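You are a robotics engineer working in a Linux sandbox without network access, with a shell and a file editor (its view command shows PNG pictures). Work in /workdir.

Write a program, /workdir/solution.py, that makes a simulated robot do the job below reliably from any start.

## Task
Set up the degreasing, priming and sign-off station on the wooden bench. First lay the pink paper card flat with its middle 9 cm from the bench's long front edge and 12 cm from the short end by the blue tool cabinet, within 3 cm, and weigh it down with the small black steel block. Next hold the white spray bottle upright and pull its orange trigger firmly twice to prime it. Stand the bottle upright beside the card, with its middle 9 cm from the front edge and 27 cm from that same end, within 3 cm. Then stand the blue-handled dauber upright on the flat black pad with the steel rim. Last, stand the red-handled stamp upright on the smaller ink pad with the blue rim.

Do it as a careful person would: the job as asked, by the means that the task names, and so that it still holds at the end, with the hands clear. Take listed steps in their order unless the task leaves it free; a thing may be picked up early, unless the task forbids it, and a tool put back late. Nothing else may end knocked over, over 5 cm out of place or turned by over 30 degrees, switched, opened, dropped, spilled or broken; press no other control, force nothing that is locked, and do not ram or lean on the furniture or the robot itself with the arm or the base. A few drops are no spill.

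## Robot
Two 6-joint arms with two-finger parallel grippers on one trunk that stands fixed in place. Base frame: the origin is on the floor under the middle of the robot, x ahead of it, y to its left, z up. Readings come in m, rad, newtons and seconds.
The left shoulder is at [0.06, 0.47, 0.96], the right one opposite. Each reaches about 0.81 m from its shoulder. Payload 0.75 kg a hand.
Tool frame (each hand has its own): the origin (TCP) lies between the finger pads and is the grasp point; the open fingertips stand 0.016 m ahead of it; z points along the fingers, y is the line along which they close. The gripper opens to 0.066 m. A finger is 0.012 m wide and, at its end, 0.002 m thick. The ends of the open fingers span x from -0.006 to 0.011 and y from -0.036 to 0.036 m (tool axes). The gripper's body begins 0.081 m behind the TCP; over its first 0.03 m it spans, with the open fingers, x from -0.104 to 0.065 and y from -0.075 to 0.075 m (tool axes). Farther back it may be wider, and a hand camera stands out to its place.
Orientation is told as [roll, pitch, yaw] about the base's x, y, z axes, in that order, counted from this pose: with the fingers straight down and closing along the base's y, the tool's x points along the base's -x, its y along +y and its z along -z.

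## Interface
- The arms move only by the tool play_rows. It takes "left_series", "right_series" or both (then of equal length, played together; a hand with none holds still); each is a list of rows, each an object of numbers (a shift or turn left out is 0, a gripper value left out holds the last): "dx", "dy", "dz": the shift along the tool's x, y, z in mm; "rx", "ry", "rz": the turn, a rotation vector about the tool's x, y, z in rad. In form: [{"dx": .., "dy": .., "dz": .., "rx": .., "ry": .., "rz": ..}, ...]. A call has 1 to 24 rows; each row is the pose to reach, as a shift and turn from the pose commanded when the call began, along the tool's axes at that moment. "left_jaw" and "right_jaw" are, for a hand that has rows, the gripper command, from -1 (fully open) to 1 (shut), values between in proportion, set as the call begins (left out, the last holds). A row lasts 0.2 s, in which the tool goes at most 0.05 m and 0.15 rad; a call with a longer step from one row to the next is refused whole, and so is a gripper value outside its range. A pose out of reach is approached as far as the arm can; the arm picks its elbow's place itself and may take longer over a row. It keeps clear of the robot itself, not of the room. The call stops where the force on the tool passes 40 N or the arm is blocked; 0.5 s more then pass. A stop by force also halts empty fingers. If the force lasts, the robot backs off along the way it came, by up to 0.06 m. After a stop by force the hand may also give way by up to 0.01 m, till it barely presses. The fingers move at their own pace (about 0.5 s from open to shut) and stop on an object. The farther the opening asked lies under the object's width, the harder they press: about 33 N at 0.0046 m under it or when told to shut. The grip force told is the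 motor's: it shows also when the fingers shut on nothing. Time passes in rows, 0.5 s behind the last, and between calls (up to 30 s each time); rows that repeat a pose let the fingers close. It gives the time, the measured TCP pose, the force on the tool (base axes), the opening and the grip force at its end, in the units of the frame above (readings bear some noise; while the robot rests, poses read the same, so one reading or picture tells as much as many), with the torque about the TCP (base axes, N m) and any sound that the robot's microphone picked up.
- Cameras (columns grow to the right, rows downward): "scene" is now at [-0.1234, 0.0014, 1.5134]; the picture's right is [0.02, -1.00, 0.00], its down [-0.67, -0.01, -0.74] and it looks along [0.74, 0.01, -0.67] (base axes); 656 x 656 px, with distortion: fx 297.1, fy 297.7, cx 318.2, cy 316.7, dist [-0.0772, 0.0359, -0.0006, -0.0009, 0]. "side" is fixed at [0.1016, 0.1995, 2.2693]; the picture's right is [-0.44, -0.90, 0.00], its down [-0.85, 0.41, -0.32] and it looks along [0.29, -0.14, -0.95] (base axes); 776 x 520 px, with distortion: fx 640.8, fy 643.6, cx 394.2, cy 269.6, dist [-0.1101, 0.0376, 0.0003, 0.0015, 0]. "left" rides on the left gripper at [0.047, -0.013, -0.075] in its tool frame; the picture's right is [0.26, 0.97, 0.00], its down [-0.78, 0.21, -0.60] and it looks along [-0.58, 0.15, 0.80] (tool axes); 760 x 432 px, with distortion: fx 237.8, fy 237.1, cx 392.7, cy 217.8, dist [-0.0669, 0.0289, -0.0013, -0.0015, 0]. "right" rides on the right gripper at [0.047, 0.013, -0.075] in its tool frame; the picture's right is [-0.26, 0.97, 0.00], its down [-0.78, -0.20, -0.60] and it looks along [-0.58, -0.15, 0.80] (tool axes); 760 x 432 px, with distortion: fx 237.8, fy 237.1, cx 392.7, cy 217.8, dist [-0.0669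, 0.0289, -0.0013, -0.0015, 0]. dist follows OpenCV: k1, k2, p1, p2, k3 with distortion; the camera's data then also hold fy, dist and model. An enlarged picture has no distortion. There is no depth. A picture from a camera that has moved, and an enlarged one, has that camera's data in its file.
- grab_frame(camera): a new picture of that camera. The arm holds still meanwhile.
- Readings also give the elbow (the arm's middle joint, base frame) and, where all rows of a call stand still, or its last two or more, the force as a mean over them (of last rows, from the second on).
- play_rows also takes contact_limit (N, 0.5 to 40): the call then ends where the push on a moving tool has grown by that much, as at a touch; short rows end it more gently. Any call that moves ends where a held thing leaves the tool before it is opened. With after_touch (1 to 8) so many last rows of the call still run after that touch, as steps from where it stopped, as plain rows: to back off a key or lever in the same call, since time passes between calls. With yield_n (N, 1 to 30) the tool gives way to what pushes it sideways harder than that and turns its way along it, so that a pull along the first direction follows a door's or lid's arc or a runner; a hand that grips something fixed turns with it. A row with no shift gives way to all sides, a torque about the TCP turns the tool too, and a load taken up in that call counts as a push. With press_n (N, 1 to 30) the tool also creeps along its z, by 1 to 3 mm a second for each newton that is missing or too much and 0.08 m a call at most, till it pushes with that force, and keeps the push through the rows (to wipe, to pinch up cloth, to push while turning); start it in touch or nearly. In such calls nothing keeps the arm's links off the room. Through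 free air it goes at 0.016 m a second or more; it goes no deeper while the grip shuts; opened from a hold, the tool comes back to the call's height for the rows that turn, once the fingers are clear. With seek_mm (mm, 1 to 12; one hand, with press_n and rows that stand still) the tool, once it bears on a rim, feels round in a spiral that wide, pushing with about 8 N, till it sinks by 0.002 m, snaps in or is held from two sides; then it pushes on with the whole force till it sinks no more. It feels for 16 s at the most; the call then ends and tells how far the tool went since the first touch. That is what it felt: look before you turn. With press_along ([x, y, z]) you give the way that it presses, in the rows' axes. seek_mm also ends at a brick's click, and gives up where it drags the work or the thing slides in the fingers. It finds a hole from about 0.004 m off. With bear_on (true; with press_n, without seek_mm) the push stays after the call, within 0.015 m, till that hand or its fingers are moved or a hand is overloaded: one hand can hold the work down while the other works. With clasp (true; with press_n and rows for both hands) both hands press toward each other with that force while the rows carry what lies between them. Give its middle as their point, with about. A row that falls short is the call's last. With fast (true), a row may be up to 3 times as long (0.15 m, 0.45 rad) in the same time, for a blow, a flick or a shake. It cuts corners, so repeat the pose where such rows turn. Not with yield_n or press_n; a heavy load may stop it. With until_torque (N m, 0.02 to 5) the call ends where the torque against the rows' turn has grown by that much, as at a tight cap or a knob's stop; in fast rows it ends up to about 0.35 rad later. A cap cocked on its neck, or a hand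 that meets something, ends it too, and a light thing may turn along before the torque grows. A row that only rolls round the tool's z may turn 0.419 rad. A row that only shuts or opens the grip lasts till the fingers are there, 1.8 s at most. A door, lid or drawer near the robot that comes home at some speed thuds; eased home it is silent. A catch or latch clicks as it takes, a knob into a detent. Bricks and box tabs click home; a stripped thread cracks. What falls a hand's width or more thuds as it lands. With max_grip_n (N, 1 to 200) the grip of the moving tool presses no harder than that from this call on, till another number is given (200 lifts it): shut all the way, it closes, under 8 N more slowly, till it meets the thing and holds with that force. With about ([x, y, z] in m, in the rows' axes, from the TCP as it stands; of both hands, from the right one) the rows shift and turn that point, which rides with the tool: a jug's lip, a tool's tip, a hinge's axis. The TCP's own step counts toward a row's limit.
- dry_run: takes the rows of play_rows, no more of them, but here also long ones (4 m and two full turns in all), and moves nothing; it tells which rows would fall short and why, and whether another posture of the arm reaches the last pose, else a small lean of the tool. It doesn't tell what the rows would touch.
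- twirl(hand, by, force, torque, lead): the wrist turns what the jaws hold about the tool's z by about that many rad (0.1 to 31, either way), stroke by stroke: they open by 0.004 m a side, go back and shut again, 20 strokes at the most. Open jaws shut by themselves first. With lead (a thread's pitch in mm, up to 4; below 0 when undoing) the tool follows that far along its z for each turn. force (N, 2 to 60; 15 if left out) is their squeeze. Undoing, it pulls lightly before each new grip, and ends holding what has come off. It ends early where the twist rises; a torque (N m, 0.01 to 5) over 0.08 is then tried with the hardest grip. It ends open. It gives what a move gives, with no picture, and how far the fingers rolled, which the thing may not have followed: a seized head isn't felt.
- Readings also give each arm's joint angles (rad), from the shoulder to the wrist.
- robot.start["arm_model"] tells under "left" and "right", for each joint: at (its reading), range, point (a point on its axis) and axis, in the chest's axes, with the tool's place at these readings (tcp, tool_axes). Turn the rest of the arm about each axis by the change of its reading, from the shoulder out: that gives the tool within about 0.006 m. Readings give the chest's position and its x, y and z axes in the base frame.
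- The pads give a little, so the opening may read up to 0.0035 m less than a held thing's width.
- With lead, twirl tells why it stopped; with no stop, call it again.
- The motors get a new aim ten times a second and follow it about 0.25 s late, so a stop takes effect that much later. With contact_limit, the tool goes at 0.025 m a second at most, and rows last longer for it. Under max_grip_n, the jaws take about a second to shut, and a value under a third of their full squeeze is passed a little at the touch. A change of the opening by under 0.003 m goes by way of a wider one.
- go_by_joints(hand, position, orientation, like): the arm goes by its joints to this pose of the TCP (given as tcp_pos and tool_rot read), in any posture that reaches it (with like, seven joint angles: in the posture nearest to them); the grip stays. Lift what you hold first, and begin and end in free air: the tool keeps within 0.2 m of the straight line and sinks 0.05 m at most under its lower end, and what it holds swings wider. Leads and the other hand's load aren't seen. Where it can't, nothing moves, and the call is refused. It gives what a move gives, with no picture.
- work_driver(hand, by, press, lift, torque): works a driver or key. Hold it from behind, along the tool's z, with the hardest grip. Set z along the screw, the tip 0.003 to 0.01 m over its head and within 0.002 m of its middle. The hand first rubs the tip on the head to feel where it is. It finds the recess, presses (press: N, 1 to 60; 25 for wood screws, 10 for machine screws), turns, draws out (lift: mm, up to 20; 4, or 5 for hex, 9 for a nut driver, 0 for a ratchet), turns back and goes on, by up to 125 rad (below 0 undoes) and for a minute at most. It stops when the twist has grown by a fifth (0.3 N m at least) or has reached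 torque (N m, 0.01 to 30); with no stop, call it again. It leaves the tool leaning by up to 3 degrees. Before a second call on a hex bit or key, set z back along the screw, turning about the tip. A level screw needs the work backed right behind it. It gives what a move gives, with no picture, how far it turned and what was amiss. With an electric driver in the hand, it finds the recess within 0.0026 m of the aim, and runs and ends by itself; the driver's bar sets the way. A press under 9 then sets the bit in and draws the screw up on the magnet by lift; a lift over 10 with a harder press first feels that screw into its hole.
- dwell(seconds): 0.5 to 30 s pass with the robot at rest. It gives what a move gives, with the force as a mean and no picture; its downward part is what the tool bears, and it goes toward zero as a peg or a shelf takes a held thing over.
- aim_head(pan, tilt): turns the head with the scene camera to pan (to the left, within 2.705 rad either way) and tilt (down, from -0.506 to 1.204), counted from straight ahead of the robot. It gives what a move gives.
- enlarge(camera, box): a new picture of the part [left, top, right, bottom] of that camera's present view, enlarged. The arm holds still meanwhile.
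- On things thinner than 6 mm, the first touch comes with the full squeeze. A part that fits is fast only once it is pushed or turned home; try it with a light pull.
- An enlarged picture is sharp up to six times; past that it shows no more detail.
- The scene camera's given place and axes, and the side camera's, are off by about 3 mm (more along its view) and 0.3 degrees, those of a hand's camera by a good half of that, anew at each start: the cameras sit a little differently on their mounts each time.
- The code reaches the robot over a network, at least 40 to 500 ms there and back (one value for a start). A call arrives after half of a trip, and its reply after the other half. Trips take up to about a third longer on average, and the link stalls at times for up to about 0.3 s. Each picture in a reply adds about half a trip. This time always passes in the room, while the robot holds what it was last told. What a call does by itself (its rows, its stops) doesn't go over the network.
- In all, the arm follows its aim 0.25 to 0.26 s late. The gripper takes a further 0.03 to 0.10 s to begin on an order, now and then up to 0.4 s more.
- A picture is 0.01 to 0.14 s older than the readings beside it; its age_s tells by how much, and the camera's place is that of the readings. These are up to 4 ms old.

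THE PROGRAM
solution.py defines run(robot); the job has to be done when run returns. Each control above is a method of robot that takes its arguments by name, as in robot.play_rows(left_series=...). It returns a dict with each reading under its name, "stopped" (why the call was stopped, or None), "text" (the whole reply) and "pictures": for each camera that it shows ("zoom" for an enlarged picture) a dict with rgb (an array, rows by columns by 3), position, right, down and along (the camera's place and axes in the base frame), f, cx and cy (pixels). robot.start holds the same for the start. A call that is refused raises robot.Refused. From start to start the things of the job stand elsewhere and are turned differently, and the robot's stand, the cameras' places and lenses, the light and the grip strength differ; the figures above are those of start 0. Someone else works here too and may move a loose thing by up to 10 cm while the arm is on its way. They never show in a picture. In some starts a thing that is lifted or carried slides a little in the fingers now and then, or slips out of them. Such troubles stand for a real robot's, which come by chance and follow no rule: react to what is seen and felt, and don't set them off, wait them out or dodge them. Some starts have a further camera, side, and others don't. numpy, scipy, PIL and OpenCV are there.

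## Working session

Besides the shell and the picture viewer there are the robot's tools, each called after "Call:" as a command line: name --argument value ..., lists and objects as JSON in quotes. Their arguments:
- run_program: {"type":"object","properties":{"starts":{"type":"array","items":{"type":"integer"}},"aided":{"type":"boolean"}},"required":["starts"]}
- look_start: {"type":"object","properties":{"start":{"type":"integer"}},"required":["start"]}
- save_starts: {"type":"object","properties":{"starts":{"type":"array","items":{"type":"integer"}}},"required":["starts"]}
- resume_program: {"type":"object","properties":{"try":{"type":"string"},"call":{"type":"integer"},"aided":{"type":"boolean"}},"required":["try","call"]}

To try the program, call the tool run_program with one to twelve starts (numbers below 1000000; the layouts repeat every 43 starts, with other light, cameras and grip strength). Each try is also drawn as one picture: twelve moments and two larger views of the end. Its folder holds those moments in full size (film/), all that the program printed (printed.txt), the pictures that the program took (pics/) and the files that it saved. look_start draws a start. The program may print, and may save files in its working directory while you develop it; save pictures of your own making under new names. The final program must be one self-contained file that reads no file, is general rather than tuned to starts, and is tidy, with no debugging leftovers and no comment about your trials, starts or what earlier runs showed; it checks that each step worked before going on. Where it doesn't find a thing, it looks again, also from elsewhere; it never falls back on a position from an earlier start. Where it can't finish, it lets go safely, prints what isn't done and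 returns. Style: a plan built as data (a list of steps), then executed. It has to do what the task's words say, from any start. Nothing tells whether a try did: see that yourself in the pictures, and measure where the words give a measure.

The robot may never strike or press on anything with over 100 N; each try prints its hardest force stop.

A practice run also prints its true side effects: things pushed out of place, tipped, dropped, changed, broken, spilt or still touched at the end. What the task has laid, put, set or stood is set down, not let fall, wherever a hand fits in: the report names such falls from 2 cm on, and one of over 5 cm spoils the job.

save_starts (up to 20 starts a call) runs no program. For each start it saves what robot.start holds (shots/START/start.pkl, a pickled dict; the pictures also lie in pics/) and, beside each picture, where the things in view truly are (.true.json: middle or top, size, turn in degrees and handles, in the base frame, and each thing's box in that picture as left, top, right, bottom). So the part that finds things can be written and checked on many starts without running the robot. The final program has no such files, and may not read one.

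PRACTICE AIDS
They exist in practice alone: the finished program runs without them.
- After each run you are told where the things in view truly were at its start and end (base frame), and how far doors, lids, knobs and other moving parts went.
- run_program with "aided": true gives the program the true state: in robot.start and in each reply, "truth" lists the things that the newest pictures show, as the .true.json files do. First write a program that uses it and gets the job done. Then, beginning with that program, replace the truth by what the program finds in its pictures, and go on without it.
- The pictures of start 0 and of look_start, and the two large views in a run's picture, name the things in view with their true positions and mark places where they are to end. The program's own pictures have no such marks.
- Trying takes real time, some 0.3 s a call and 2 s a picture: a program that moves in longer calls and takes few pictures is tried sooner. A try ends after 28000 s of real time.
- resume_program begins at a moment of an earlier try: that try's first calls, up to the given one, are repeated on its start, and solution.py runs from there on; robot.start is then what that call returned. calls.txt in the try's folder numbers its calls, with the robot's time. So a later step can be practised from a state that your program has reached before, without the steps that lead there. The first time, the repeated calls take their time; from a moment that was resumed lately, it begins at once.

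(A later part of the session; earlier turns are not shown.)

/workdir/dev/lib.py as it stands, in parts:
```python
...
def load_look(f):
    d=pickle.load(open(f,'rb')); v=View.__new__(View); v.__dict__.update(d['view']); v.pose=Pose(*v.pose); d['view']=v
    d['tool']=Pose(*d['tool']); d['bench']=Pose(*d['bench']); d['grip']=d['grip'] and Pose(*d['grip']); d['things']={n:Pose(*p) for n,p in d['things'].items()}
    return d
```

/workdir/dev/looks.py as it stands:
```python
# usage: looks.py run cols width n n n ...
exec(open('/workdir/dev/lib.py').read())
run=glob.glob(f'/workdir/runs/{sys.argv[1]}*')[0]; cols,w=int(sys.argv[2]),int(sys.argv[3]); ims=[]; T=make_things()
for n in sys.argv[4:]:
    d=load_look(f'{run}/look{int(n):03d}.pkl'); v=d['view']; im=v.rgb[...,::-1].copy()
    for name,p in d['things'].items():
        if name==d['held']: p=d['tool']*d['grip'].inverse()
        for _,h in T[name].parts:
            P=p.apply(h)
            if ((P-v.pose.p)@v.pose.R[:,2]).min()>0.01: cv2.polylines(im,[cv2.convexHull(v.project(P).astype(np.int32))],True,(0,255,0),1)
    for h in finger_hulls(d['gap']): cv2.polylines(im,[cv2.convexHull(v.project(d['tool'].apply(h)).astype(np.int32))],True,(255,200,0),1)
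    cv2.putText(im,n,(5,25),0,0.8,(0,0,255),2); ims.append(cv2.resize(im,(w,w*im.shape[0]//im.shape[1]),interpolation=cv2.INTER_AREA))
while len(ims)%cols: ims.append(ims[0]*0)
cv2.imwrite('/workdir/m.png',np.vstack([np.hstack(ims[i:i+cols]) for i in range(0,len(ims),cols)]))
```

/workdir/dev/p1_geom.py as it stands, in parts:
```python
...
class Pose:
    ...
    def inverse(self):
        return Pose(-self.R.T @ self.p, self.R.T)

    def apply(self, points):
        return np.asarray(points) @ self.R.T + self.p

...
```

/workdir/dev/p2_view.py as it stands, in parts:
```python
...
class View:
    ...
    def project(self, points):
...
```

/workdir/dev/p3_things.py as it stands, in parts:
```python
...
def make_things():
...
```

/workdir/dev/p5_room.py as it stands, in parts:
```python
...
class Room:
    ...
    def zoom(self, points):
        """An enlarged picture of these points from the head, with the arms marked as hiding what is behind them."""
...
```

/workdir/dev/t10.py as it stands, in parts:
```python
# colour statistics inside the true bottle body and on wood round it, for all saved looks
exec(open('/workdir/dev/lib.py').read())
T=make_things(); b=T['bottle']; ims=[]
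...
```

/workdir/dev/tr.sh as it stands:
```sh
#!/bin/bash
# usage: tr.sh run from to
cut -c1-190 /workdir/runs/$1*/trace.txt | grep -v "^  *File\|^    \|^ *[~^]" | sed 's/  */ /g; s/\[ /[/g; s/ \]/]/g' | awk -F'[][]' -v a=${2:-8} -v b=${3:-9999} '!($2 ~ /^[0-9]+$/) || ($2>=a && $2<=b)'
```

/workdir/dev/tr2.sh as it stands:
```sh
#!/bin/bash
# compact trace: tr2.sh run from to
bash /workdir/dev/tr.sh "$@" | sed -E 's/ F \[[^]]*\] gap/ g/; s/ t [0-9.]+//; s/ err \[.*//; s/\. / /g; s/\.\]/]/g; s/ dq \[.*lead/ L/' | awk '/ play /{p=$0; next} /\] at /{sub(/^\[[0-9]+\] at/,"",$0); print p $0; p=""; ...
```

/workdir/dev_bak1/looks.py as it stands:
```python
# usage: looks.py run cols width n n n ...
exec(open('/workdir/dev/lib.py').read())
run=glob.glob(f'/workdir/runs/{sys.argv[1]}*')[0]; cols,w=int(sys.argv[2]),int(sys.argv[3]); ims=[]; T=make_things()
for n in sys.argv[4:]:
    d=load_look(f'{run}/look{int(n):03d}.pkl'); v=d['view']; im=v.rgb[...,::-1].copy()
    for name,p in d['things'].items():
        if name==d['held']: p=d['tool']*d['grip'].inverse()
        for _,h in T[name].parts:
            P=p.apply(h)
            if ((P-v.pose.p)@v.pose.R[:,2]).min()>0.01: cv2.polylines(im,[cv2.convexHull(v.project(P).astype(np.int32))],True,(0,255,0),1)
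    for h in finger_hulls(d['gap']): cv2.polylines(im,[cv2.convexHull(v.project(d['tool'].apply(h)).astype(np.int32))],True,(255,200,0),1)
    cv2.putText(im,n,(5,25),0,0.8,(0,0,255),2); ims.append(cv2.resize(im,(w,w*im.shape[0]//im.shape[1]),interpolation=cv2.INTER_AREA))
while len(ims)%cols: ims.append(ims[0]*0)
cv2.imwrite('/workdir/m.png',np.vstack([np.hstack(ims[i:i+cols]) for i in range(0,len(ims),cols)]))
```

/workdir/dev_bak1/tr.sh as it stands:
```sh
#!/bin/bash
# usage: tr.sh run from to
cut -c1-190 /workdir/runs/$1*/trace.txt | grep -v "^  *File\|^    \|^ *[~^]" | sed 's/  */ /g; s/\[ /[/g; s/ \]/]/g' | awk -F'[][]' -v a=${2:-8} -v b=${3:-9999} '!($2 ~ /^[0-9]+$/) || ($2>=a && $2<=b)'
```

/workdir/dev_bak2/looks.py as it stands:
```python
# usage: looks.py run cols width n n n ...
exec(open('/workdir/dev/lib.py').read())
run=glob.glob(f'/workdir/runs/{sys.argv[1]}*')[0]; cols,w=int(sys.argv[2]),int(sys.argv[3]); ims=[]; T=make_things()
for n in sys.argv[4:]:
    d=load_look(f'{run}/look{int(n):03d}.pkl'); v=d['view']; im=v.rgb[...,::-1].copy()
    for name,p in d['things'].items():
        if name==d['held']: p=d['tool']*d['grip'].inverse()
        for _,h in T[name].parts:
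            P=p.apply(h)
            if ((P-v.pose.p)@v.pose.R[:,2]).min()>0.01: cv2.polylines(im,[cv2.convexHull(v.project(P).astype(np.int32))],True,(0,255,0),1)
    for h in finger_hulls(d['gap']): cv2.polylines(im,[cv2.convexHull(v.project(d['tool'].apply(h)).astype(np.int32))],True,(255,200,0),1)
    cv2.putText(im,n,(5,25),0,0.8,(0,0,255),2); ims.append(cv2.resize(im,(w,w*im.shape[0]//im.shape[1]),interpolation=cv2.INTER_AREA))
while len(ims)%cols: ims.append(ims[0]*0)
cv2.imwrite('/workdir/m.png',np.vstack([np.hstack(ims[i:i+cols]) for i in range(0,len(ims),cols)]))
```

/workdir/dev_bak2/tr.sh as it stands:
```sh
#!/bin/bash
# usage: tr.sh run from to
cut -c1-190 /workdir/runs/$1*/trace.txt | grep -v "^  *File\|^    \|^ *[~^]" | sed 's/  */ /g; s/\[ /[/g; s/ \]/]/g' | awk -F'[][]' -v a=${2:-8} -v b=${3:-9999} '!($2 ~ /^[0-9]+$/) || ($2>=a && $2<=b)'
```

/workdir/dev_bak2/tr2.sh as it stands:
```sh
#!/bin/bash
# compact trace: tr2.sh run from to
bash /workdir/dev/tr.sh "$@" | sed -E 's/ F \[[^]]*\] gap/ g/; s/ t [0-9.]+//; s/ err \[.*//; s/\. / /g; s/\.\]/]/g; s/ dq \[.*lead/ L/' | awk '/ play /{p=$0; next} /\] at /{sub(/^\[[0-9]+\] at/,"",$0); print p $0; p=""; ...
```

```bash
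cd /workdir; grep -n "STEP\|TROUBLE\|FAILED\|choose" runs/020_start34/trace.txt | cut -c1-140 | tail -22; bash dev/tr2.sh 020_start34 148 192 | grep -v "fit \(card\|bottle\|dauber\|primer\|block\)" | tail -75
```

```text
99:[50] look left FAILED fix [0. 0. 0.] [0. 0. 0.] err [-17.  -5.  -4.  54.   7.  29.   1.   9.   1.] 0.1
100:[50] TROUBLE the left hand does not see the bottle
118:[56] choose bottle left head -74 tilt 90 top True turn 0 goal [ 89.2 278.    0. ] lift 24.0 0.2
119:[56] choose bottle left head -74 tilt 90 top True turn 0 goal [ 89.2 278.    0. ] lift 24.0 0.2
130:[62] look left FAILED fix [0. 0. 0.] [0. 0. 0.] err [-17.  -5.  -4.  54.   7.  29.   1.   9.   1.] 0.1
136:[65] choose bottle left head -78 tilt 90 top True turn 3 goal [ 89.2 278.    0. ] lift 24.0 0.1
163:[82] TROUBLE the trigger is not to be seen
191:[94] choose bottle left head -71 tilt 90 top True turn -10 goal [ 90.1 278.    0. ] lift 24.0 0.4
192:[94] choose bottle left head -71 tilt 90 top True turn -10 goal [ 90.1 278.    0. ] lift 24.0 0.3
212:[105] choose bottle left head -65 tilt 90 top True turn -15 goal [ 90.1 278.    0. ] lift 24.0 0.1
239:[120] STEP stand the bottle beside the card
248:[124] STEP stand the dauber on the primer pad
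249:[124] choose dauber left head 14 tilt 30 top True turn 13 goal [ 50.6 487.2  19. ] lift 17.0 0.7
250:[124] choose dauber left head 4 tilt 45 top True turn 23 goal [ 50.6 487.2  19. ] lift 17.0 0.7
271:[136] choose dauber left head 2 tilt 45 top True turn 25 goal [ 50.6 487.2  19. ] lift 17.0 0.0
287:[144] STEP stand the stamp on the ink pad
288:[144] choose stamp right head -10 tilt 52 top True turn 6 goal [284.2 155.7  13. ] lift 17.0 0.9
289:[144] choose stamp right head -50 tilt 38 top True turn 56 goal [275.2 155.7  13. ] lift 17.0 0.8
312:[157] choose stamp NONE [] 0.1
336:[167] choose stamp right head -30 tilt 38 top True turn 26 goal [276.1 154.3  13. ] lift 17.0 1.2
337:[167] choose stamp right head -10 tilt 45 top True turn 6 goal [285.1 154.3  13. ] lift 17.0 0.7
357:[178] choose stamp right head -9 tilt 45 top True turn 6 goal [285.1 154.3  13. ] lift 17.0 0.0
[149] play r 11 g 0.0537 0.0  [565.2 -290.8 114.7] miss [-1.1 1.2 1.7] [-0.2 -0.1 0.3] L [5 14 -12 -14 -5 1]
[150] look right fix [0.3 -0.7 0.1] [-0.1 0 -0.1]
[150] fit stamp 0.91 1.0 moved [-2.1 1.6] 0 true [-1.7 -1.5]
[151] play r 2 g 0.0537 0.1  [566.6 -292 106.2] miss [-0.1 1.2 -2.1] [-0 -0.1 -0.2] L [-3 9 4 -3 -5 2]
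[152] look right fix [-0 -0 -0] [-0.1 0 -0]
[152] fit stamp 0.92 1.0 moved [-0.3 0.4] -2 true [-2.1 -1.1]
[153] play r 3 g 0.0537 0.1  [579.5 -308.2 81] miss [-0.2 -0.1 -1.3] [-0.1 0.4 0.2] L [-3 7 5 -16 -7 9]
[154] look right fix [0.1 -0.2 -0] [0 0 -0]
[154] fit stamp 0.88 0.99 moved [0.8 -0.3] 2 true [-1.3 -1.5]
[155] play r 2 g 0.0537 0.1  [588.7 -317.8 65.1] miss [0.2 0.9 -0.7] [-0.2 -0.1 0] L [-5 -9 8 -11 -8 -3]
[157] play r 2 g 0.0266 24.2  [587.8 -318.6 88.9] miss [-1.9 0.4 4.6] [0.8 -0 -0.3] L [-2 -30 -13 -9 2 1]
[157] choose stamp NONE [] 0.1
[158] play r 6 g 0.0266 23.1  [589.4 -317.9 64.4] miss [1.7 -0.2 4.1] [-0.6 -0.6 0.1] L [1 15 11 -5 -10 9]
[160] play r 6 g 0.0443 0.0  [572.4 -295.2 93.4] miss [1.6 0 -0.3] [0.1 -0.1 0.1] L [6 -32 -8 -10 5 3]
[161] look right fix [-0.1 -0.1 0] [-0.1 0 -0]
[161] fit stamp 0.92 1.0 moved [-1.2 0] 0 true [-1.4 -1.6]
[163] play r 11 g 0.0443 0.0  [272.2 -545.7 246.4] miss [-0.6 -3 0.8] [0 -0.3 -0.1] L [22 -14 3 -19 9 26]
[167] fit stamp 0.87 0.92 moved [1.4 -1.4] 0 true [0 -3]
[167] fit ink pad 0.71 0.9 moved [1.8 0] 0 true [2.3 -0]
[167] fit stamp 0.92 0.92 moved [0 0] 1 true [0 -3]
[167] fit ink pad 0.79 0.9 moved [-0.9 -1.4] 0 true [1.4 -1.4]
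[167] choose stamp right head -30 tilt 38 top True turn 26 goal [276.1 154.3 13] lift 17.0 1.2
[167] choose stamp right head -10 tilt 45 top True turn 6 goal [285.1 154.3 13] lift 17.0 0.7
[170] play r 14 g 0.0542 0.0  [504.9 -305.6 150] miss [-0.1 1.4 -0.1] [0 -0.1 -0] L [7 11 -10 -13 -2 -5]
[171] look right fix [-0.2 0.5 0.1] [-0.2 0 0.3]
[171] fit stamp 0.87 0.98 moved [-1.2 0.7] 1 true [-1.2 -2.3]
[172] play r 6 g 0.0542 0.2  [548.3 -313.3 103] miss [-1.4 1.6 -0.4] [-0.2 -0.2 0.2] L [-6 12 -16 -0 -1 -9]
[173] look right fix [0 0 -0.5] [0.1 0.1 -0.1]
[173] fit stamp 0.9 0.98 moved [-0.5 0] -2 true [-1.7 -2.3]
[174] play r 3 g 0.0542 0.0  [573 -317.4 79.7] miss [0.7 0.4 -0.4] [0.2 0.3 0.3] L [-3 10 -12 -16 1 8]
[175] look right fix [0.4 0.1 0.4] [-0 -0.1 0.1]
[175] fit stamp 0.91 0.99 moved [0.1 0.4] 2 true [-1.5 -2]
[176] play r 2 g 0.0542 0.0  [587.1 -321.4 65] miss [0.1 -1 -0.3] [-0.5 0.3 -0.1] L [-2 8 -7 -19 -10 8]
[178] play r 2 g 0.0268 23.8  [587.7 -321.2 88.7] miss [-0.8 0.1 3.2] [0.6 -0.1 -0.1] L [0 -31 -4 -19 2 13]
[178] choose stamp right head -9 tilt 45 top True turn 6 goal [285.1 154.3 13] lift 17.0 0.0
[179] play r 8 g 0.0264 24.1  [665.2 -197.2 86.4] miss [-0.3 0 -9.1] [-0.5 0.3 -0.7] L [2 2 -11 -1 3 -10]
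[180] look right fix [0.5 0.5 1.3] [0.1 -0.1 -0]
[180] fit ink pad 0.0 0.01 moved [7.7 -12.7] 39 true [-25.9 -67.1]
[181] fit ink pad 0.76 0.29 moved [24.5 48.9] 33 true [-9.1 -5.5]
[182] play r 2 g 0.0264 23.8  [665.2 -196.9 88.1] miss [-0.3 0.4 -2.4] [-0.1 0.6 0.2] L [-3 -50 13 -11 -12 2]
[183] play r 6 g 0.0264 23.8  [666.3 -198 85.2] miss [0.8 -0.7 10.6] [0.4 -0.7 -0.1] L [3 -39 23 -24 -19 16]
[185] play r 6 g 0.0444 0.0  [633.6 -196.8 119.9] miss [0 -0.7 8] [-0.1 -0.8 -0.1] L [1 -41 16 -11 -9 9]
[186] look right fix [-0.4 -0.8 -0.9] [-0.2 0.1 -0]
[186] fit stamp 0.75 0.51 moved [-4.3 -2.6] -4 true [-6.3 -2.3]
[186] DONE {'stamp': [282.0, 151.0], 'ink pad': [285.0, 154.0]}
[188] play r 14 g 0.0444 0.1  [273.3 -544.6 245.1] miss [-0.3 -2.2 -0.8] [0.1 -0.2 -0.3] L [17 -11 3 -18 6 19]
[192] fit stamp 0.94 0.4 moved [-9.8 6] -6 true [-16.1 3.7]
[192] fit ink pad 0.7 0.28 moved [26.6 46.8] 31 true [-7 -7.6]
[192] fit stamp 0.93 0.41 moved [-1.2 0] 8 true [-17.3 3.7]
[192] fit ink pad 0.71 0.31 moved [28 50.2] 28 true [-5.6 -4.2]
```

```bash
cd /workdir; python3 dev/looks.py 020_start34 2 760 175 180 186; cat > dev/mf.py <<'EOF'
import sys,glob,cv2,numpy as np
run=glob.glob(f'/workdir/runs/{sys.argv[1]}*')[0]; print([f.split('/')[-1] for f in sorted(glob.glob(run+'/film/*'))])
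EOF
python3 dev/mf.py 020_start34; ls runs/020_start34/pics | grep -c png; python3 - <<'EOF'
import cv2,glob,numpy as np
f=sorted(glob.glob('/workdir/runs/020_start34/pics/*zoom.png'))[-5]; print(f)
m=cv2.imread('/workdir/m.png'); z=cv2.resize(cv2.imread(f),(432,432)); m[432:,760:1192]=z; cv2.imwrite('/workdir/m.png',m)
EOF
```

```text
['00_0s.png', '01_23s.png', '02_43s.png', '03_64s.png', '04_83s.png', '05_100s.png', '06_127s.png', '07_154s.png', '08_181s.png', '09_214s.png', '10_257s.png', '11_300s.png']
75
/workdir/runs/020_start34/pics/213_zoom.png
```

View /workdir/m.png

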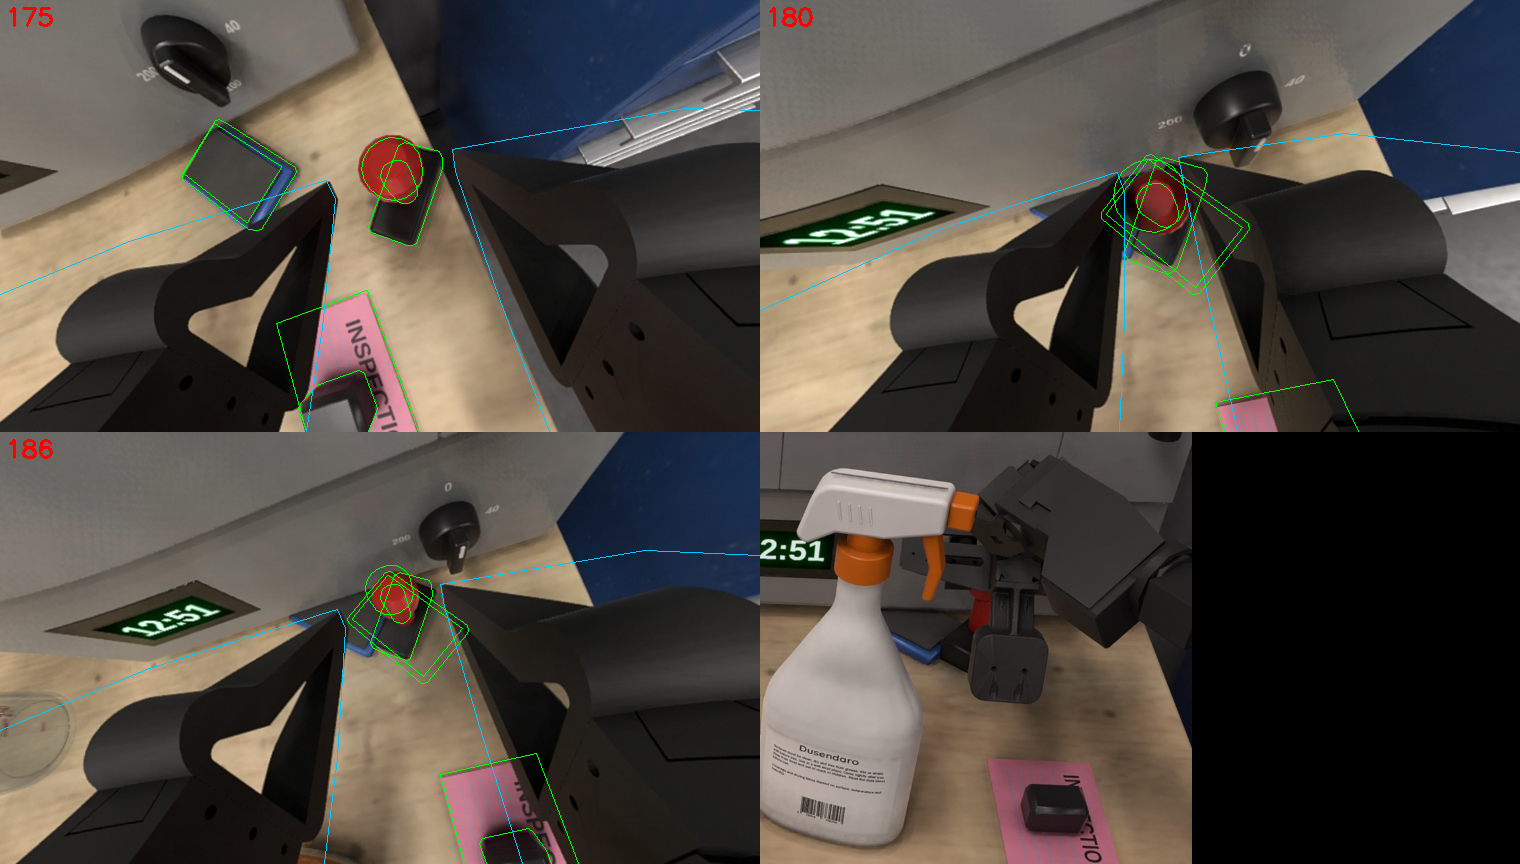

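```bash
cd /workdir; bash dev/tr2.sh 020_start8 27 50 | grep -v "fit \(stamp\|bottle\|dauber\|primer\|block\|ink\)" | head -60; ls runs/020_start8/ | grep look | tr '\n' ' '
```

```text
[27] play r 6 g 0.0446 0.0  [697 -368.2 98.1] miss [0.3 0.9 5.6] [0.2 -0.8 0.4] L [5 -36 4 -19 8 10]
[28] look right fix [2 0.2 1.1] [-0.1 -0.2 0.1]
[28] choose card right head 69 tilt 30 top False turn 0 goal [90 120 0] lift -0.0 0.2
[30] play r 19 g 0.0321 0.1  [556.2 -261.6 120] miss [1.1 -1.2 -0.3] [-0.6 0.1 -0.2] L [4 -36 -2 2 -5 4]
[31] look right fix [-4.2 -0.1 2.8] [0.7 0.6 0.3]
[31] fit card 0.98 1.0 moved [-1.5 2] 0 true [9.7 -1.2]
[32] play r 6 g 0.0321 0.2  [563.9 -226.9 62] miss [-1.2 0.6 -1.1] [0.2 -0 -0] L [3 10 2 -4 -3 -1]
[33] look right fix [-0.9 -1.2 -2.8] [-0.1 0.3 -0.1]
[33] fit card 0.0 0.0 moved [-27.2 160.4] 40 true [-3.5 239.2]
[33] TROUBLE the right hand does not see the card
[34] play r 15 g 0.0321 0.1  [269.5 -544.9 243.7] miss [-1.5 -3.5 -0.2] [0.3 -0.3 -0.4] L [26 -10 -1 -28 8 28]
[38] fit card 0.0 0.0 moved [32 76.8] -14 true [55.7 155.6]
[38] fit card 0.0 0.0 moved [32 76.8] -14 true [55.7 155.6]
[38] choose card right head 49 tilt 30 top False turn 0 goal [90 120 0] lift -0.0 0.2
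[38] choose card right head 69 tilt 30 top False turn 0 goal [90 120 0] lift -0.0 0.2
[39] play r 13 g 0.0321 0.1  [548 -248.2 119.6] miss [-5.6 10.3 -0.7] [-0.9 0.6 0.7] L [5 10 -7 2 -12 -5]
[40] look right fix [1.6 0.7 0.3] [-0.1 -0.5 0.1]
[40] fit card 0.0 0.0 moved [14.2 226.6] 56 true [37.9 305.4]
[40] TROUBLE the right hand does not see the card
[41] play r 14 g 0.0321 0.0  [271.1 -544.3 242.9] miss [-0.1 -3.5 -1.1] [0.5 -0.3 0.2] L [32 -13 4 -28 3 35]
[45] fit card 0.0 0.0 moved [32 76.8] -14 true [55.7 155.6]
[45] fit card 0.0 0.0 moved [32 76.8] -14 true [55.7 155.6]
[45] choose card right head 79 tilt 30 top False turn 0 goal [90 120 0] lift 0.0 0.2
[45] choose card right head 59 tilt 30 top False turn 0 goal [90 120 0] lift 0.0 0.2
[46] play r 12 g 0.0321 0.1  [536.9 -242 119.4] miss [-6.4 11.5 -0.9] [-0.3 0.5 0.4] L [10 11 -13 -5 -6 -1]
[47] look right fix [-0.7 0.3 -0.3] [0 0.1 0.1]
[47] fit card 0.0 0.0 moved [2.9 184.1] 33 true [26.6 262.9]
[47] TROUBLE the right hand does not see the card
[48] play r 13 g 0.0321 0.1  [269.6 -543.5 244.1] miss [-1.3 -2.7 0.3] [0.3 -0.1 0] L [28 -12 3 -27 0 30]
look012.pkl look014.pkl look016.pkl look018.pkl look028.pkl look031.pkl look033.pkl look040.pkl look047.pkl look054.pkl look061.pkl 
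```

```bash
cd /workdir; cat > dev/t11.py <<'EOF'
# crops of held things, with the model's outline
exec(open('/workdir/dev/lib.py').read())
T=make_things(); ims=[]
for f in sorted(glob.glob(f'/workdir/runs/{sys.argv[1]}*/look*.pkl')):
    d=load_look(f)
    if d['held'] not in sys.argv[2:]: continue
    v=d['view']; p=d['tool']*d['grip'].inverse(); c=v.project(d['tool'].p).astype(int); K=2
    x0,y0=c[0]-75,c[1]-65
    im=cv2.resize(v.rgb[y0:y0+170,x0:x0+150,::-1],None,fx=K,fy=K,interpolation=cv2.INTER_CUBIC); im=np.clip(im*1.5,0,255).astype(np.uint8)
    for _,h in T[d['held']].parts:
        cv2.polylines(im,[cv2.convexHull(((v.project(p.apply(h))-[x0,y0]+0.25)*K).astype(np.int32))],True,(0,255,0),1)
    cv2.putText(im,f[14:-4].replace('start','').replace('look','')+f" t{np.degrees(np.arccos(-d['tool'].R[2,2])):.0f} g{d['gap']*1000:.1f}",(3,15),0,0.5,(0,255,255),1); ims.append(im)
ims=ims[:15]
while len(ims)%5: ims.append(ims[0]*0)
cv2.imwrite('/workdir/m.png',np.vstack([np.hstack(ims[i:i+5]) for i in range(0,len(ims),5)]))
EOF
python3 dev/t11.py 020 stamp dauber
```

```text
(no output)
```

View /workdir/m.png

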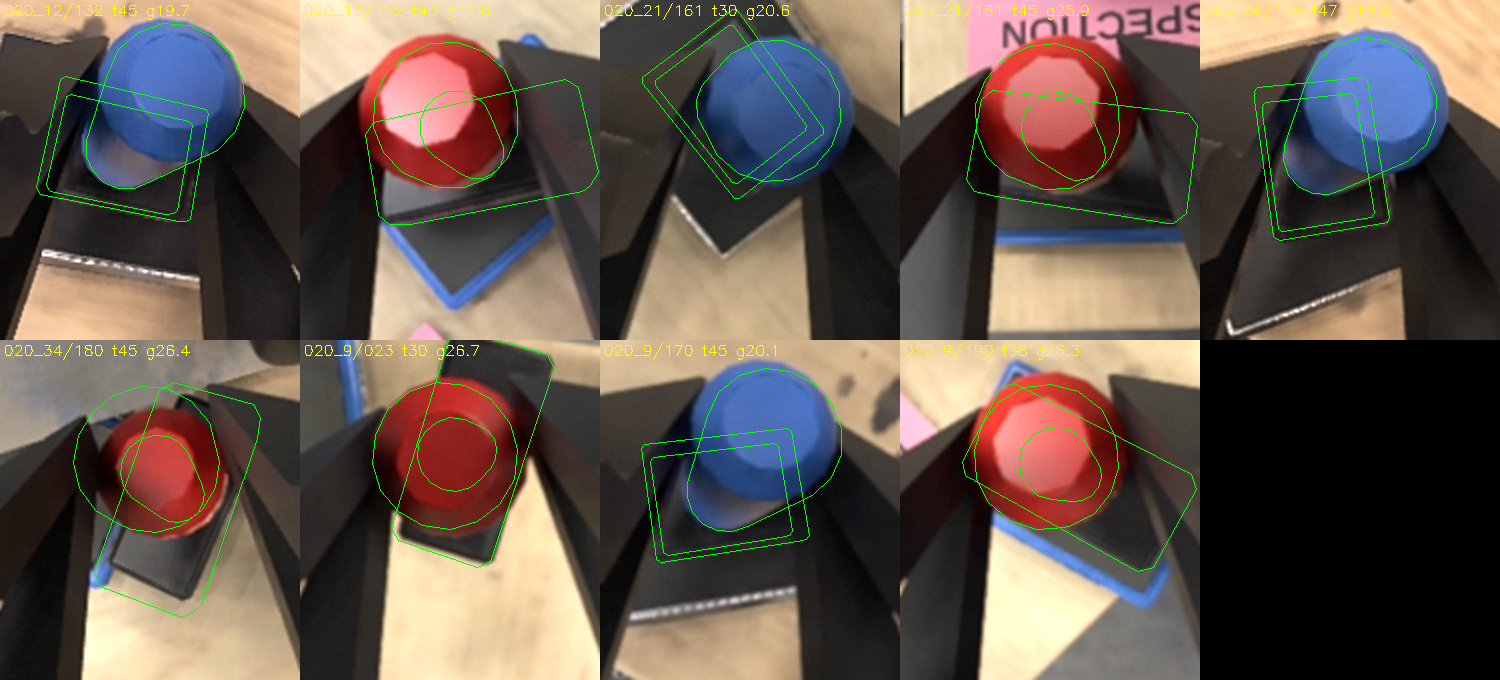

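```bash
cd /workdir; ls; wc -l dev/p[0-9]_*.py; cat dev/p0_head.py dev/p1_geom.py dev/p2_view.py
```

```text
dev
dev_bak1
dev_bak2
m.png
m_scene.png
m_side.png
pics
runs
shots
solution.py
start0
tab.py
tab2.py
   36 dev/p0_head.py
   85 dev/p1_geom.py
  226 dev/p2_view.py
  242 dev/p3_things.py
  299 dev/p4_arm.py
  265 dev/p5_room.py
  305 dev/p6_handle.py
  274 dev/p7_steps.py
 1732 total
"""Sets up the degreasing, priming and sign-off station.

The head camera finds the bench and the things on it and maps the wood grain. Pictures from the hands are
matched against that map, which tells where a hand truly is. Every move is checked against a model of the
room before it is played, and every step of PLAN is checked before the next one begins.
Units are metres, radians and newtons; places are in the base frame unless they are said to be on the bench.
"""
import copy
import itertools
from dataclasses import dataclass, field

import cv2
import numpy as np
from scipy.spatial.transform import Rotation

UP = np.array([0.0, 0.0, 1.0])
FINGERS_DOWN = np.diag([-1.0, 1.0, -1.0])
BENCH_HEIGHT = 0.9
BENCH_THICKNESS = 0.04
OVEN_FRONT = 0.33

# What the arms keep out of besides the loose things, as x, y and z ranges on the bench.
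FURNISHINGS = {
    "bench": ((0.0, 0.7), (0.0, 2.4), (-0.9, 0.0)),
    "oven": ((OVEN_FRONT, 0.75), (0.035, 0.42), (0.0, 0.53)),
    "oven handle": ((0.253, OVEN_FRONT), (0.05, 0.08), (0.195, 0.43)),
    "oven dial": ((0.302, OVEN_FRONT), (0.09, 0.13), (0.05, 0.095)),
    "cabinet": ((0.18, 0.8), (-0.9, -0.17), (-0.9, 0.14)),
    "jug": ((0.238, 0.39), (0.53, 0.65), (0.0, 0.145)),
    "cup": ((0.083, 0.157), (0.873, 0.947), (0.0, 0.1)),
    "back of the bench": ((0.245, 0.7), (0.7, 1.4), (0.0, 0.065)),
    "scale": ((0.05, 0.29), (1.03, 1.23), (0.0, 0.025)),
}
# The robot's own trunk, and the space in front of it in which the work is looked for, in the base frame.
TRUNK = (-0.4, 0.17), (-0.65, 0.65), (0.0, 0.87)
WORK_SPACE = (0.31, 0.75), (-0.5, 0.6), (0.86, 0.92)


# ---------------------------------------------------------------- geometry

class Trouble(Exception):
    """Something did not work as it should."""


def turn(vector):
    return Rotation.from_rotvec(vector).as_matrix()


def turn_vector(matrix):
    return Rotation.from_matrix(matrix).as_rotvec()


def length(vector):
    return np.linalg.norm(vector, axis=-1)


def unit(vector):
    return vector / np.linalg.norm(vector, axis=-1, keepdims=True)


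def ramp(value, low, high):
    return np.clip((value - low) / (high - low), 0.0, 1.0)


@dataclass
class Pose:
    """A place and axes. Multiplying, shifting and indexing also work on a stack of poses."""
    p: np.ndarray
    R: np.ndarray = field(default_factory=lambda: np.eye(3))

    def __mul__(self, other):
        return Pose(self.p + (self.R @ other.p[..., None])[..., 0], self.R @ other.R)

    def __getitem__(self, index):
        return Pose(self.p[index], self.R[index])

    def inverse(self):
        return Pose(-self.R.T @ self.p, self.R.T)

    def apply(self, points):
        return np.asarray(points) @ self.R.T + self.p

    def shifted(self, shift):
        return Pose(self.p + shift, self.R)

    def nudged(self, twist):
        """Shifted by twist[:3] and turned about its own origin by twist[3:]."""
        return Pose(self.p + twist[:3], turn(twist[3:]) @ self.R)

    def twist_to(self, other):
        return np.r_[other.p - self.p, turn_vector(other.R @ self.R.T)]

    @property
    def yaw(self):
        return np.arctan2(self.R[1, 0] - self.R[0, 1], self.R[0, 0] + self.R[1, 1])


def stack(poses):
    return Pose(np.array([pose.p for pose in poses]), np.array([pose.R for pose in poses]))


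def upright(place, yaw):
    return Pose(np.array(place, float), turn(UP * yaw))


def corners(xs, ys, zs):
    return np.array(list(itertools.product(xs, ys, zs)), float)


def slab(size_x, size_y, bottom, top, rounding=0.0):
    """Corner points of a box about the z axis, with its upright edges rounded off."""
    x, y = size_x / 2, size_y / 2
    return np.vstack([corners((-x, x), (rounding - y, y - rounding), (bottom, top)),
                      corners((rounding - x, x - rounding), (-y, y), (bottom, top))])


def rings(*levels):
    """Points of a round body, from (height, radius) or (height, radius along x, radius along y)."""
    angle = np.arange(16) * np.pi / 8
    return np.vstack([np.c_[level[1] * np.cos(angle), level[-1] * np.sin(angle), np.full(16, level[0])]
                      for level in levels])


# ---------------------------------------------------------------- pictures

WOOD_TINT = np.array([0.72, 0.62, 0.48], np.float32)


class View:
    """A picture with its camera. `hidden` marks the pixels that the robot's own fingers cover."""

    def __init__(self, picture):
        self.rgb = picture["rgb"]
        u, _, vt = np.linalg.svd(np.column_stack([picture["right"], picture["down"], picture["along"]]))
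        self.pose = Pose(np.array(picture["position"], float), u @ vt)
        self.focal = np.array([picture["f"], picture.get("fy", picture["f"])])
        self.centre = np.array([picture["cx"], picture["cy"]])
        self.dist = np.array(picture.get("dist", np.zeros(5)), float)
        self.hidden = np.zeros(self.rgb.shape[:2], np.uint8)
        self.wood = WOOD_TINT * 230

    def placed(self, pose):
        view = copy.copy(self)
        view.pose = pose
        return view

    def project(self, points):
        local = (np.asarray(points) - self.pose.p) @ self.pose.R
        x, y = np.moveaxis(local[..., :2] / np.maximum(local[..., 2:], 1e-3), -1, 0)
        k1, k2, p1, p2 = self.dist[:4]
        r2 = np.minimum(x * x + y * y, 9.0)
        gain = 1 + k1 * r2 + k2 * r2 * r2
        bent = np.stack([x * gain + 2 * p1 * x * y + p2 * (r2 + 2 * x * x),
                         y * gain + 2 * p2 * x * y + p1 * (r2 + 2 * y * y)], -1)
        return np.clip(bent * self.focal + self.centre, -2e4, 2e4)

    def on_level(self, pixels, height):
        """The points at this height that are seen at these pixels."""
        matrix = np.array([[self.focal[0], 0, self.centre[0]], [0, self.focal[1], self.centre[1]], [0, 0, 1]])
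        flat = cv2.undistortPoints(np.array(pixels, float).reshape(-1, 1, 2), matrix, self.dist)[:, 0]
        rays = np.c_[flat, np.ones(len(flat))] @ self.pose.R.T
        return self.pose.p + rays * (height - self.pose.p[2]) / np.minimum(rays[:, 2:], -1e-3)

    def sample(self, points):
        """Colours at a grid of points, and which of the points are in view."""
        pixels = self.project(points).astype(np.float32)
        colours = cv2.remap(self.rgb, pixels, None, cv2.INTER_LINEAR)
        hidden = cv2.remap(self.hidden, pixels, None, cv2.INTER_NEAREST, borderValue=1)
        return colours.astype(np.float32), hidden == 0

    def balance_on(self, bench):
        """Notes what colour the bench's wood has in this picture."""
        colours, seen = self.sample(level_grid(bench, np.arange(0.005, 0.3, 0.005), np.arange(0.005, 1.0, 0.005)))
        rgb = colours[seen] + 1
        r, g, b = rgb.T
        woody = rgb[(r > 1.03 * g) & (r < 1.45 * g) & (g > 1.06 * b) & (g < 1.8 * b) & (g > 45)]
        if len(woody) > 30:
            warmth = np.log(woody[:, 0] / woody[:, 2])
            woody = woody[warmth > np.percentile(warmth, 85) - 0.14]
            self.wood = np.median(woody[woody[:, 1] >= np.percentile(woody[:, 1], 30)], axis=0)

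    def balanced(self, points):
        """As sample, with the colour cast taken out: the bench's wood becomes WOOD_TINT."""
        colours, seen = self.sample(points)
        return (colours + 4) / (self.wood + 4) * WOOD_TINT, seen

    def covered(self, hulls, margin=3):
        """The same picture with these convex bodies marked as hiding what is behind them."""
        view = copy.copy(self)
        view.hidden = self.hidden.copy()
        for hull in hulls:
            hull = hull[(hull - self.pose.p) @ self.pose.R[:, 2] > 0.003]
            if len(hull):
                outline = cv2.convexHull(self.project(hull).astype(np.int32))
                cv2.fillConvexPoly(view.hidden, outline, 1)
                cv2.polylines(view.hidden, [outline], True, 1, 2 * margin + 1)
        return view


def cue(name, colours):
    """How much each balanced colour looks like the named one, from 0 to 1."""
    r, g, b = np.moveaxis(colours, -1, 0)
    if name == "wood":
        return (ramp(np.abs(np.log(r / g) - 0.15), 0.2, 0.1) * ramp(np.abs(np.log(g / b) - 0.28), 0.22, 0.13)
                * ramp(g, 0.2, 0.34))
    if name == "pink":
        return ramp(r / g, 1.25, 1.45) * ramp(b / g, 0.9, 1.06) * ramp(b / r, 0.42, 0.55) * ramp(r, 0.2, 0.3)
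    if name == "red":
        return ramp(r / g, 1.6, 2.4) * ramp(g / b, 1.7, 1.35) * ramp(b / r, 0.6, 0.45) * ramp(r, 0.12, 0.2)
    if name == "orange":
        return ramp(r / g, 1.35, 1.7) * ramp(g / b, 1.4, 1.9) * ramp(r, 0.12, 0.2)
    if name == "blue":
        return ramp(b / r, 1.25, 1.9) * ramp(b / g, 1.1, 1.35) * ramp(b, 0.12, 0.22)
    if name == "white":
        return ramp(r / b, 1.38, 1.22) * ramp(r / b, 0.7, 0.8) * ramp(g, 0.28, 0.42)
    if name == "dark":
        return ramp(colours.max(-1), 0.48, 0.3) * ramp(b / r, 1.9, 1.4) * ramp(r / g, 1.9, 1.4)
    return np.maximum(cue("dark", colours), ramp(r / b, 1.42, 1.28) * ramp(r / b, 0.6, 0.75))


def level_grid(frame, xs, ys):
    x, y = np.meshgrid(xs, ys, indexing="ij")
    return frame.apply(np.stack([x, y, np.zeros_like(x)], -1))


def fit_line(along, across):
    """Slope and offset of the line that most of the points lie on."""
    slopes = np.linspace(-0.2, 0.2, 81)
    offsets = np.median(across - slopes[:, None] * along, axis=1)
    misses = np.abs(across - slopes[:, None] * along - offsets[:, None])
    close = misses[np.argmax((misses < 0.003).sum(1))] < 0.003
    if close.mean() < 0.4:
        raise Trouble("the bench's edges are not clear in the picture")
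    return np.polyfit(along[close], across[close], 1)


def find_bench(view):
    """The bench's frame: at the right front corner of its top, x away from the robot, y along the front edge."""
    view.balance_on(Pose(np.array([0.4, -0.2, BENCH_HEIGHT])))
    xs, ys = np.arange(0.15, 1.0, 0.002), np.arange(-0.8, 0.7, 0.002)
    colours, seen = view.balanced(level_grid(Pose(UP * BENCH_HEIGHT), xs, ys))
    wood = cv2.morphologyEx(((cue("wood", colours) > 0.4) & seen).astype(np.uint8), cv2.MORPH_OPEN, np.ones((3, 3)))
    count, labels = cv2.connectedComponents(wood)
    areas = np.bincount(labels[xs > 0.4].ravel(), minlength=count)[1:]
    if count < 2 or areas.max() < 10000:
        raise Trouble("the bench is not in view")
    top = labels == 1 + np.argmax(areas)
    columns = np.flatnonzero(top.any(0))[25:375]
    rim = np.c_[xs[top.argmax(0)[columns]] - 0.001, ys[columns], np.full(len(columns), BENCH_HEIGHT)]
    lower_rim = view.on_level(view.project(rim), BENCH_HEIGHT - BENCH_THICKNESS)
    slope, front = fit_line(lower_rim[:, 1], lower_rim[:, 0])
    rows = np.flatnonzero(top.any(1) & (xs > front + 0.02) & (xs < front + 0.3))
    end_slope, end = fit_line(xs[rows], ys[top.argmax(1)[rows]] - 0.001)
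    corner = np.linalg.solve([[1, -slope], [-end_slope, 1]], [front, end])
    return upright([*corner, BENCH_HEIGHT], -np.arctan(slope))


class GrainMap:
    """The bench's wood grain seen from above; a hand's picture is matched against it."""
    CELL = 0.0015
    PATCH = 28
    BORDER = 44

    def __init__(self, bench):
        self.bench = bench
        self.xs = np.arange(-self.BORDER, 220 + self.BORDER) * self.CELL
        self.ys = np.arange(-self.BORDER, 680 + self.BORDER) * self.CELL
        self.points = level_grid(bench, self.xs, self.ys)
        self.inside = np.outer((self.xs > 0.008) & (self.xs < 0.32), (self.ys > 0.008) & (self.ys < 1.02))
        self.grain = np.zeros(self.inside.shape, np.float32)
        self.known = np.zeros(self.inside.shape, np.float32)

    def grain_in(self, view, inside=True):
        colours, seen = view.balanced(self.points)
        offset = self.points - view.pose.p
        sharp = (offset ** 2).sum(-1) / np.abs(offset[..., 2]) / view.focal[0] < 0.004
        wood = ((cue("wood", colours) > 0.5) & seen & sharp & inside).astype(np.uint8)
        wood = cv2.erode(cv2.morphologyEx(wood, cv2.MORPH_CLOSE, np.ones((3, 3))), np.ones((5, 5))).astype(np.float32)
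        shade = np.log(colours.sum(-1)) * wood
        fine, coarse = (cv2.GaussianBlur(shade, (0, 0), s) / (cv2.GaussianBlur(wood, (0, 0), s) + 1e-6)
                        for s in (0.9, 3.5))
        return (np.tanh((fine - coarse) / 0.03) * wood).astype(np.float32), wood

    def add(self, view):
        grain, known = self.grain_in(view, self.inside)
        fresh = known > self.known
        self.grain[fresh], self.known[fresh] = grain[fresh], 1.0

    def likeness(self, view, reach):
        """Middles of the picture's patches, and how well each fits the map at each shift up to `reach` cells."""
        grain, known = self.grain_in(view)
        size, middles, fits = self.PATCH, [], []
        for i, j in itertools.product(*(range(reach, n - size - reach, size * 2 // 3) for n in known.shape)):
            patch = np.s_[i:i + size, j:j + size]
            window = np.s_[i - reach:i + size + reach, j - reach:j + size + reach]
            if known[patch].mean() < 0.45 or self.known[window].mean() < 0.15:
                continue
            both, mine, theirs = (cv2.matchTemplate(a, b, cv2.TM_CCORR) for a, b in (
                (self.grain[window], grain[patch]), (self.known[window], grain[patch] ** 2),
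                (self.grain[window] ** 2, known[patch])))
            fits.append(both / np.sqrt((np.abs(mine) + 6) * (np.abs(theirs) + 6)))
            middles.append(np.average(self.points[patch].reshape(-1, 3), axis=0, weights=known[patch].ravel()))
        return np.array(middles), np.array(fits)

    def shift_rates(self, points, eye, pivot):
        """By how many cells the points move on the map for each part of a twist of the hand about `pivot`."""
        rays = points - eye
        moves = np.concatenate([np.broadcast_to(np.eye(3), (len(points), 3, 3)),
                                np.cross(np.eye(3), (points - pivot)[:, None])], axis=1)
        moves = moves - rays[:, None] * moves[..., 2:] / rays[:, None, 2:]
        return (moves @ self.bench.R)[..., :2].transpose(0, 2, 1) / self.CELL

    def match(self, view, tool):
        """The tool's true pose and its covariance, from a picture taken at about `tool`; None if nothing fits."""
        mount, first = tool.inverse() * view.pose, tool
        firmness = np.diag(np.repeat([0.012, 0.06], 3) ** -2)
        random = np.random.default_rng(0)
        for reach in (24, 7, 3):
            eye = tool * mount
            middles, fits = self.likeness(view.placed(eye), reach)
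            if len(middles) < 6:
                return None
            rates, side = self.shift_rates(middles, eye.p, tool.p), 2 * reach + 1
            peaks = np.array(np.unravel_index(fits.reshape(len(fits), -1).argmax(1), (side, side))).T
            index = np.arange(len(fits))
            heights = fits[index, peaks[:, 0], peaks[:, 1]]
            shifts = peaks - float(reach)
            for axis, step in enumerate(np.eye(2, dtype=int)):
                before, after = (fits[(index, *np.clip(peaks + s * step, 0, side - 1).T)] for s in (-1, 1))
                shifts[:, axis] += 0.5 * (after - before) / (2 * heights - before - after + 1e-6)
            normal, pull = np.einsum("nij,nik->njk", rates, rates), np.einsum("nij,ni->nj", rates, shifts)
            back = firmness @ tool.twist_to(first)
            odds = np.maximum(heights, 0.01) ** 4
            draws = random.choice(len(fits), (800, 3), p=odds / odds.sum())
            twists = np.linalg.solve(normal[draws].sum(1) + firmness, (pull[draws].sum(1) + back)[..., None])[..., 0]
            cells = np.rint(np.einsum("nij,hj->hni", rates, twists)).astype(int) + reach
            votes = fits[(index, *np.moveaxis(np.clip(cells, 0, side - 1), -1, 0))] * (np.abs(cells - reach) <= reach).all(-1)
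            twist = twists[np.argmax((np.maximum(votes, 0) ** 2).sum(1))]
            for slack in (3.0, 1.5, 1.0):
                miss = length(rates @ twist - shifts)
                weights = 4 * ramp(heights, 0.25, 0.7) / (1 + (miss / slack) ** 2) ** 2
                twist = np.linalg.solve(np.tensordot(weights, normal, 1) + firmness, weights @ pull + back)
            tool = tool.nudged(twist)
        agreeing = ((miss < 1.0) & (heights > 0.45)).sum()
        if agreeing < max(6, 0.3 * len(miss)):
            return None
        return tool, 6 * np.linalg.inv(np.tensordot(weights, normal, 1) + firmness)
```

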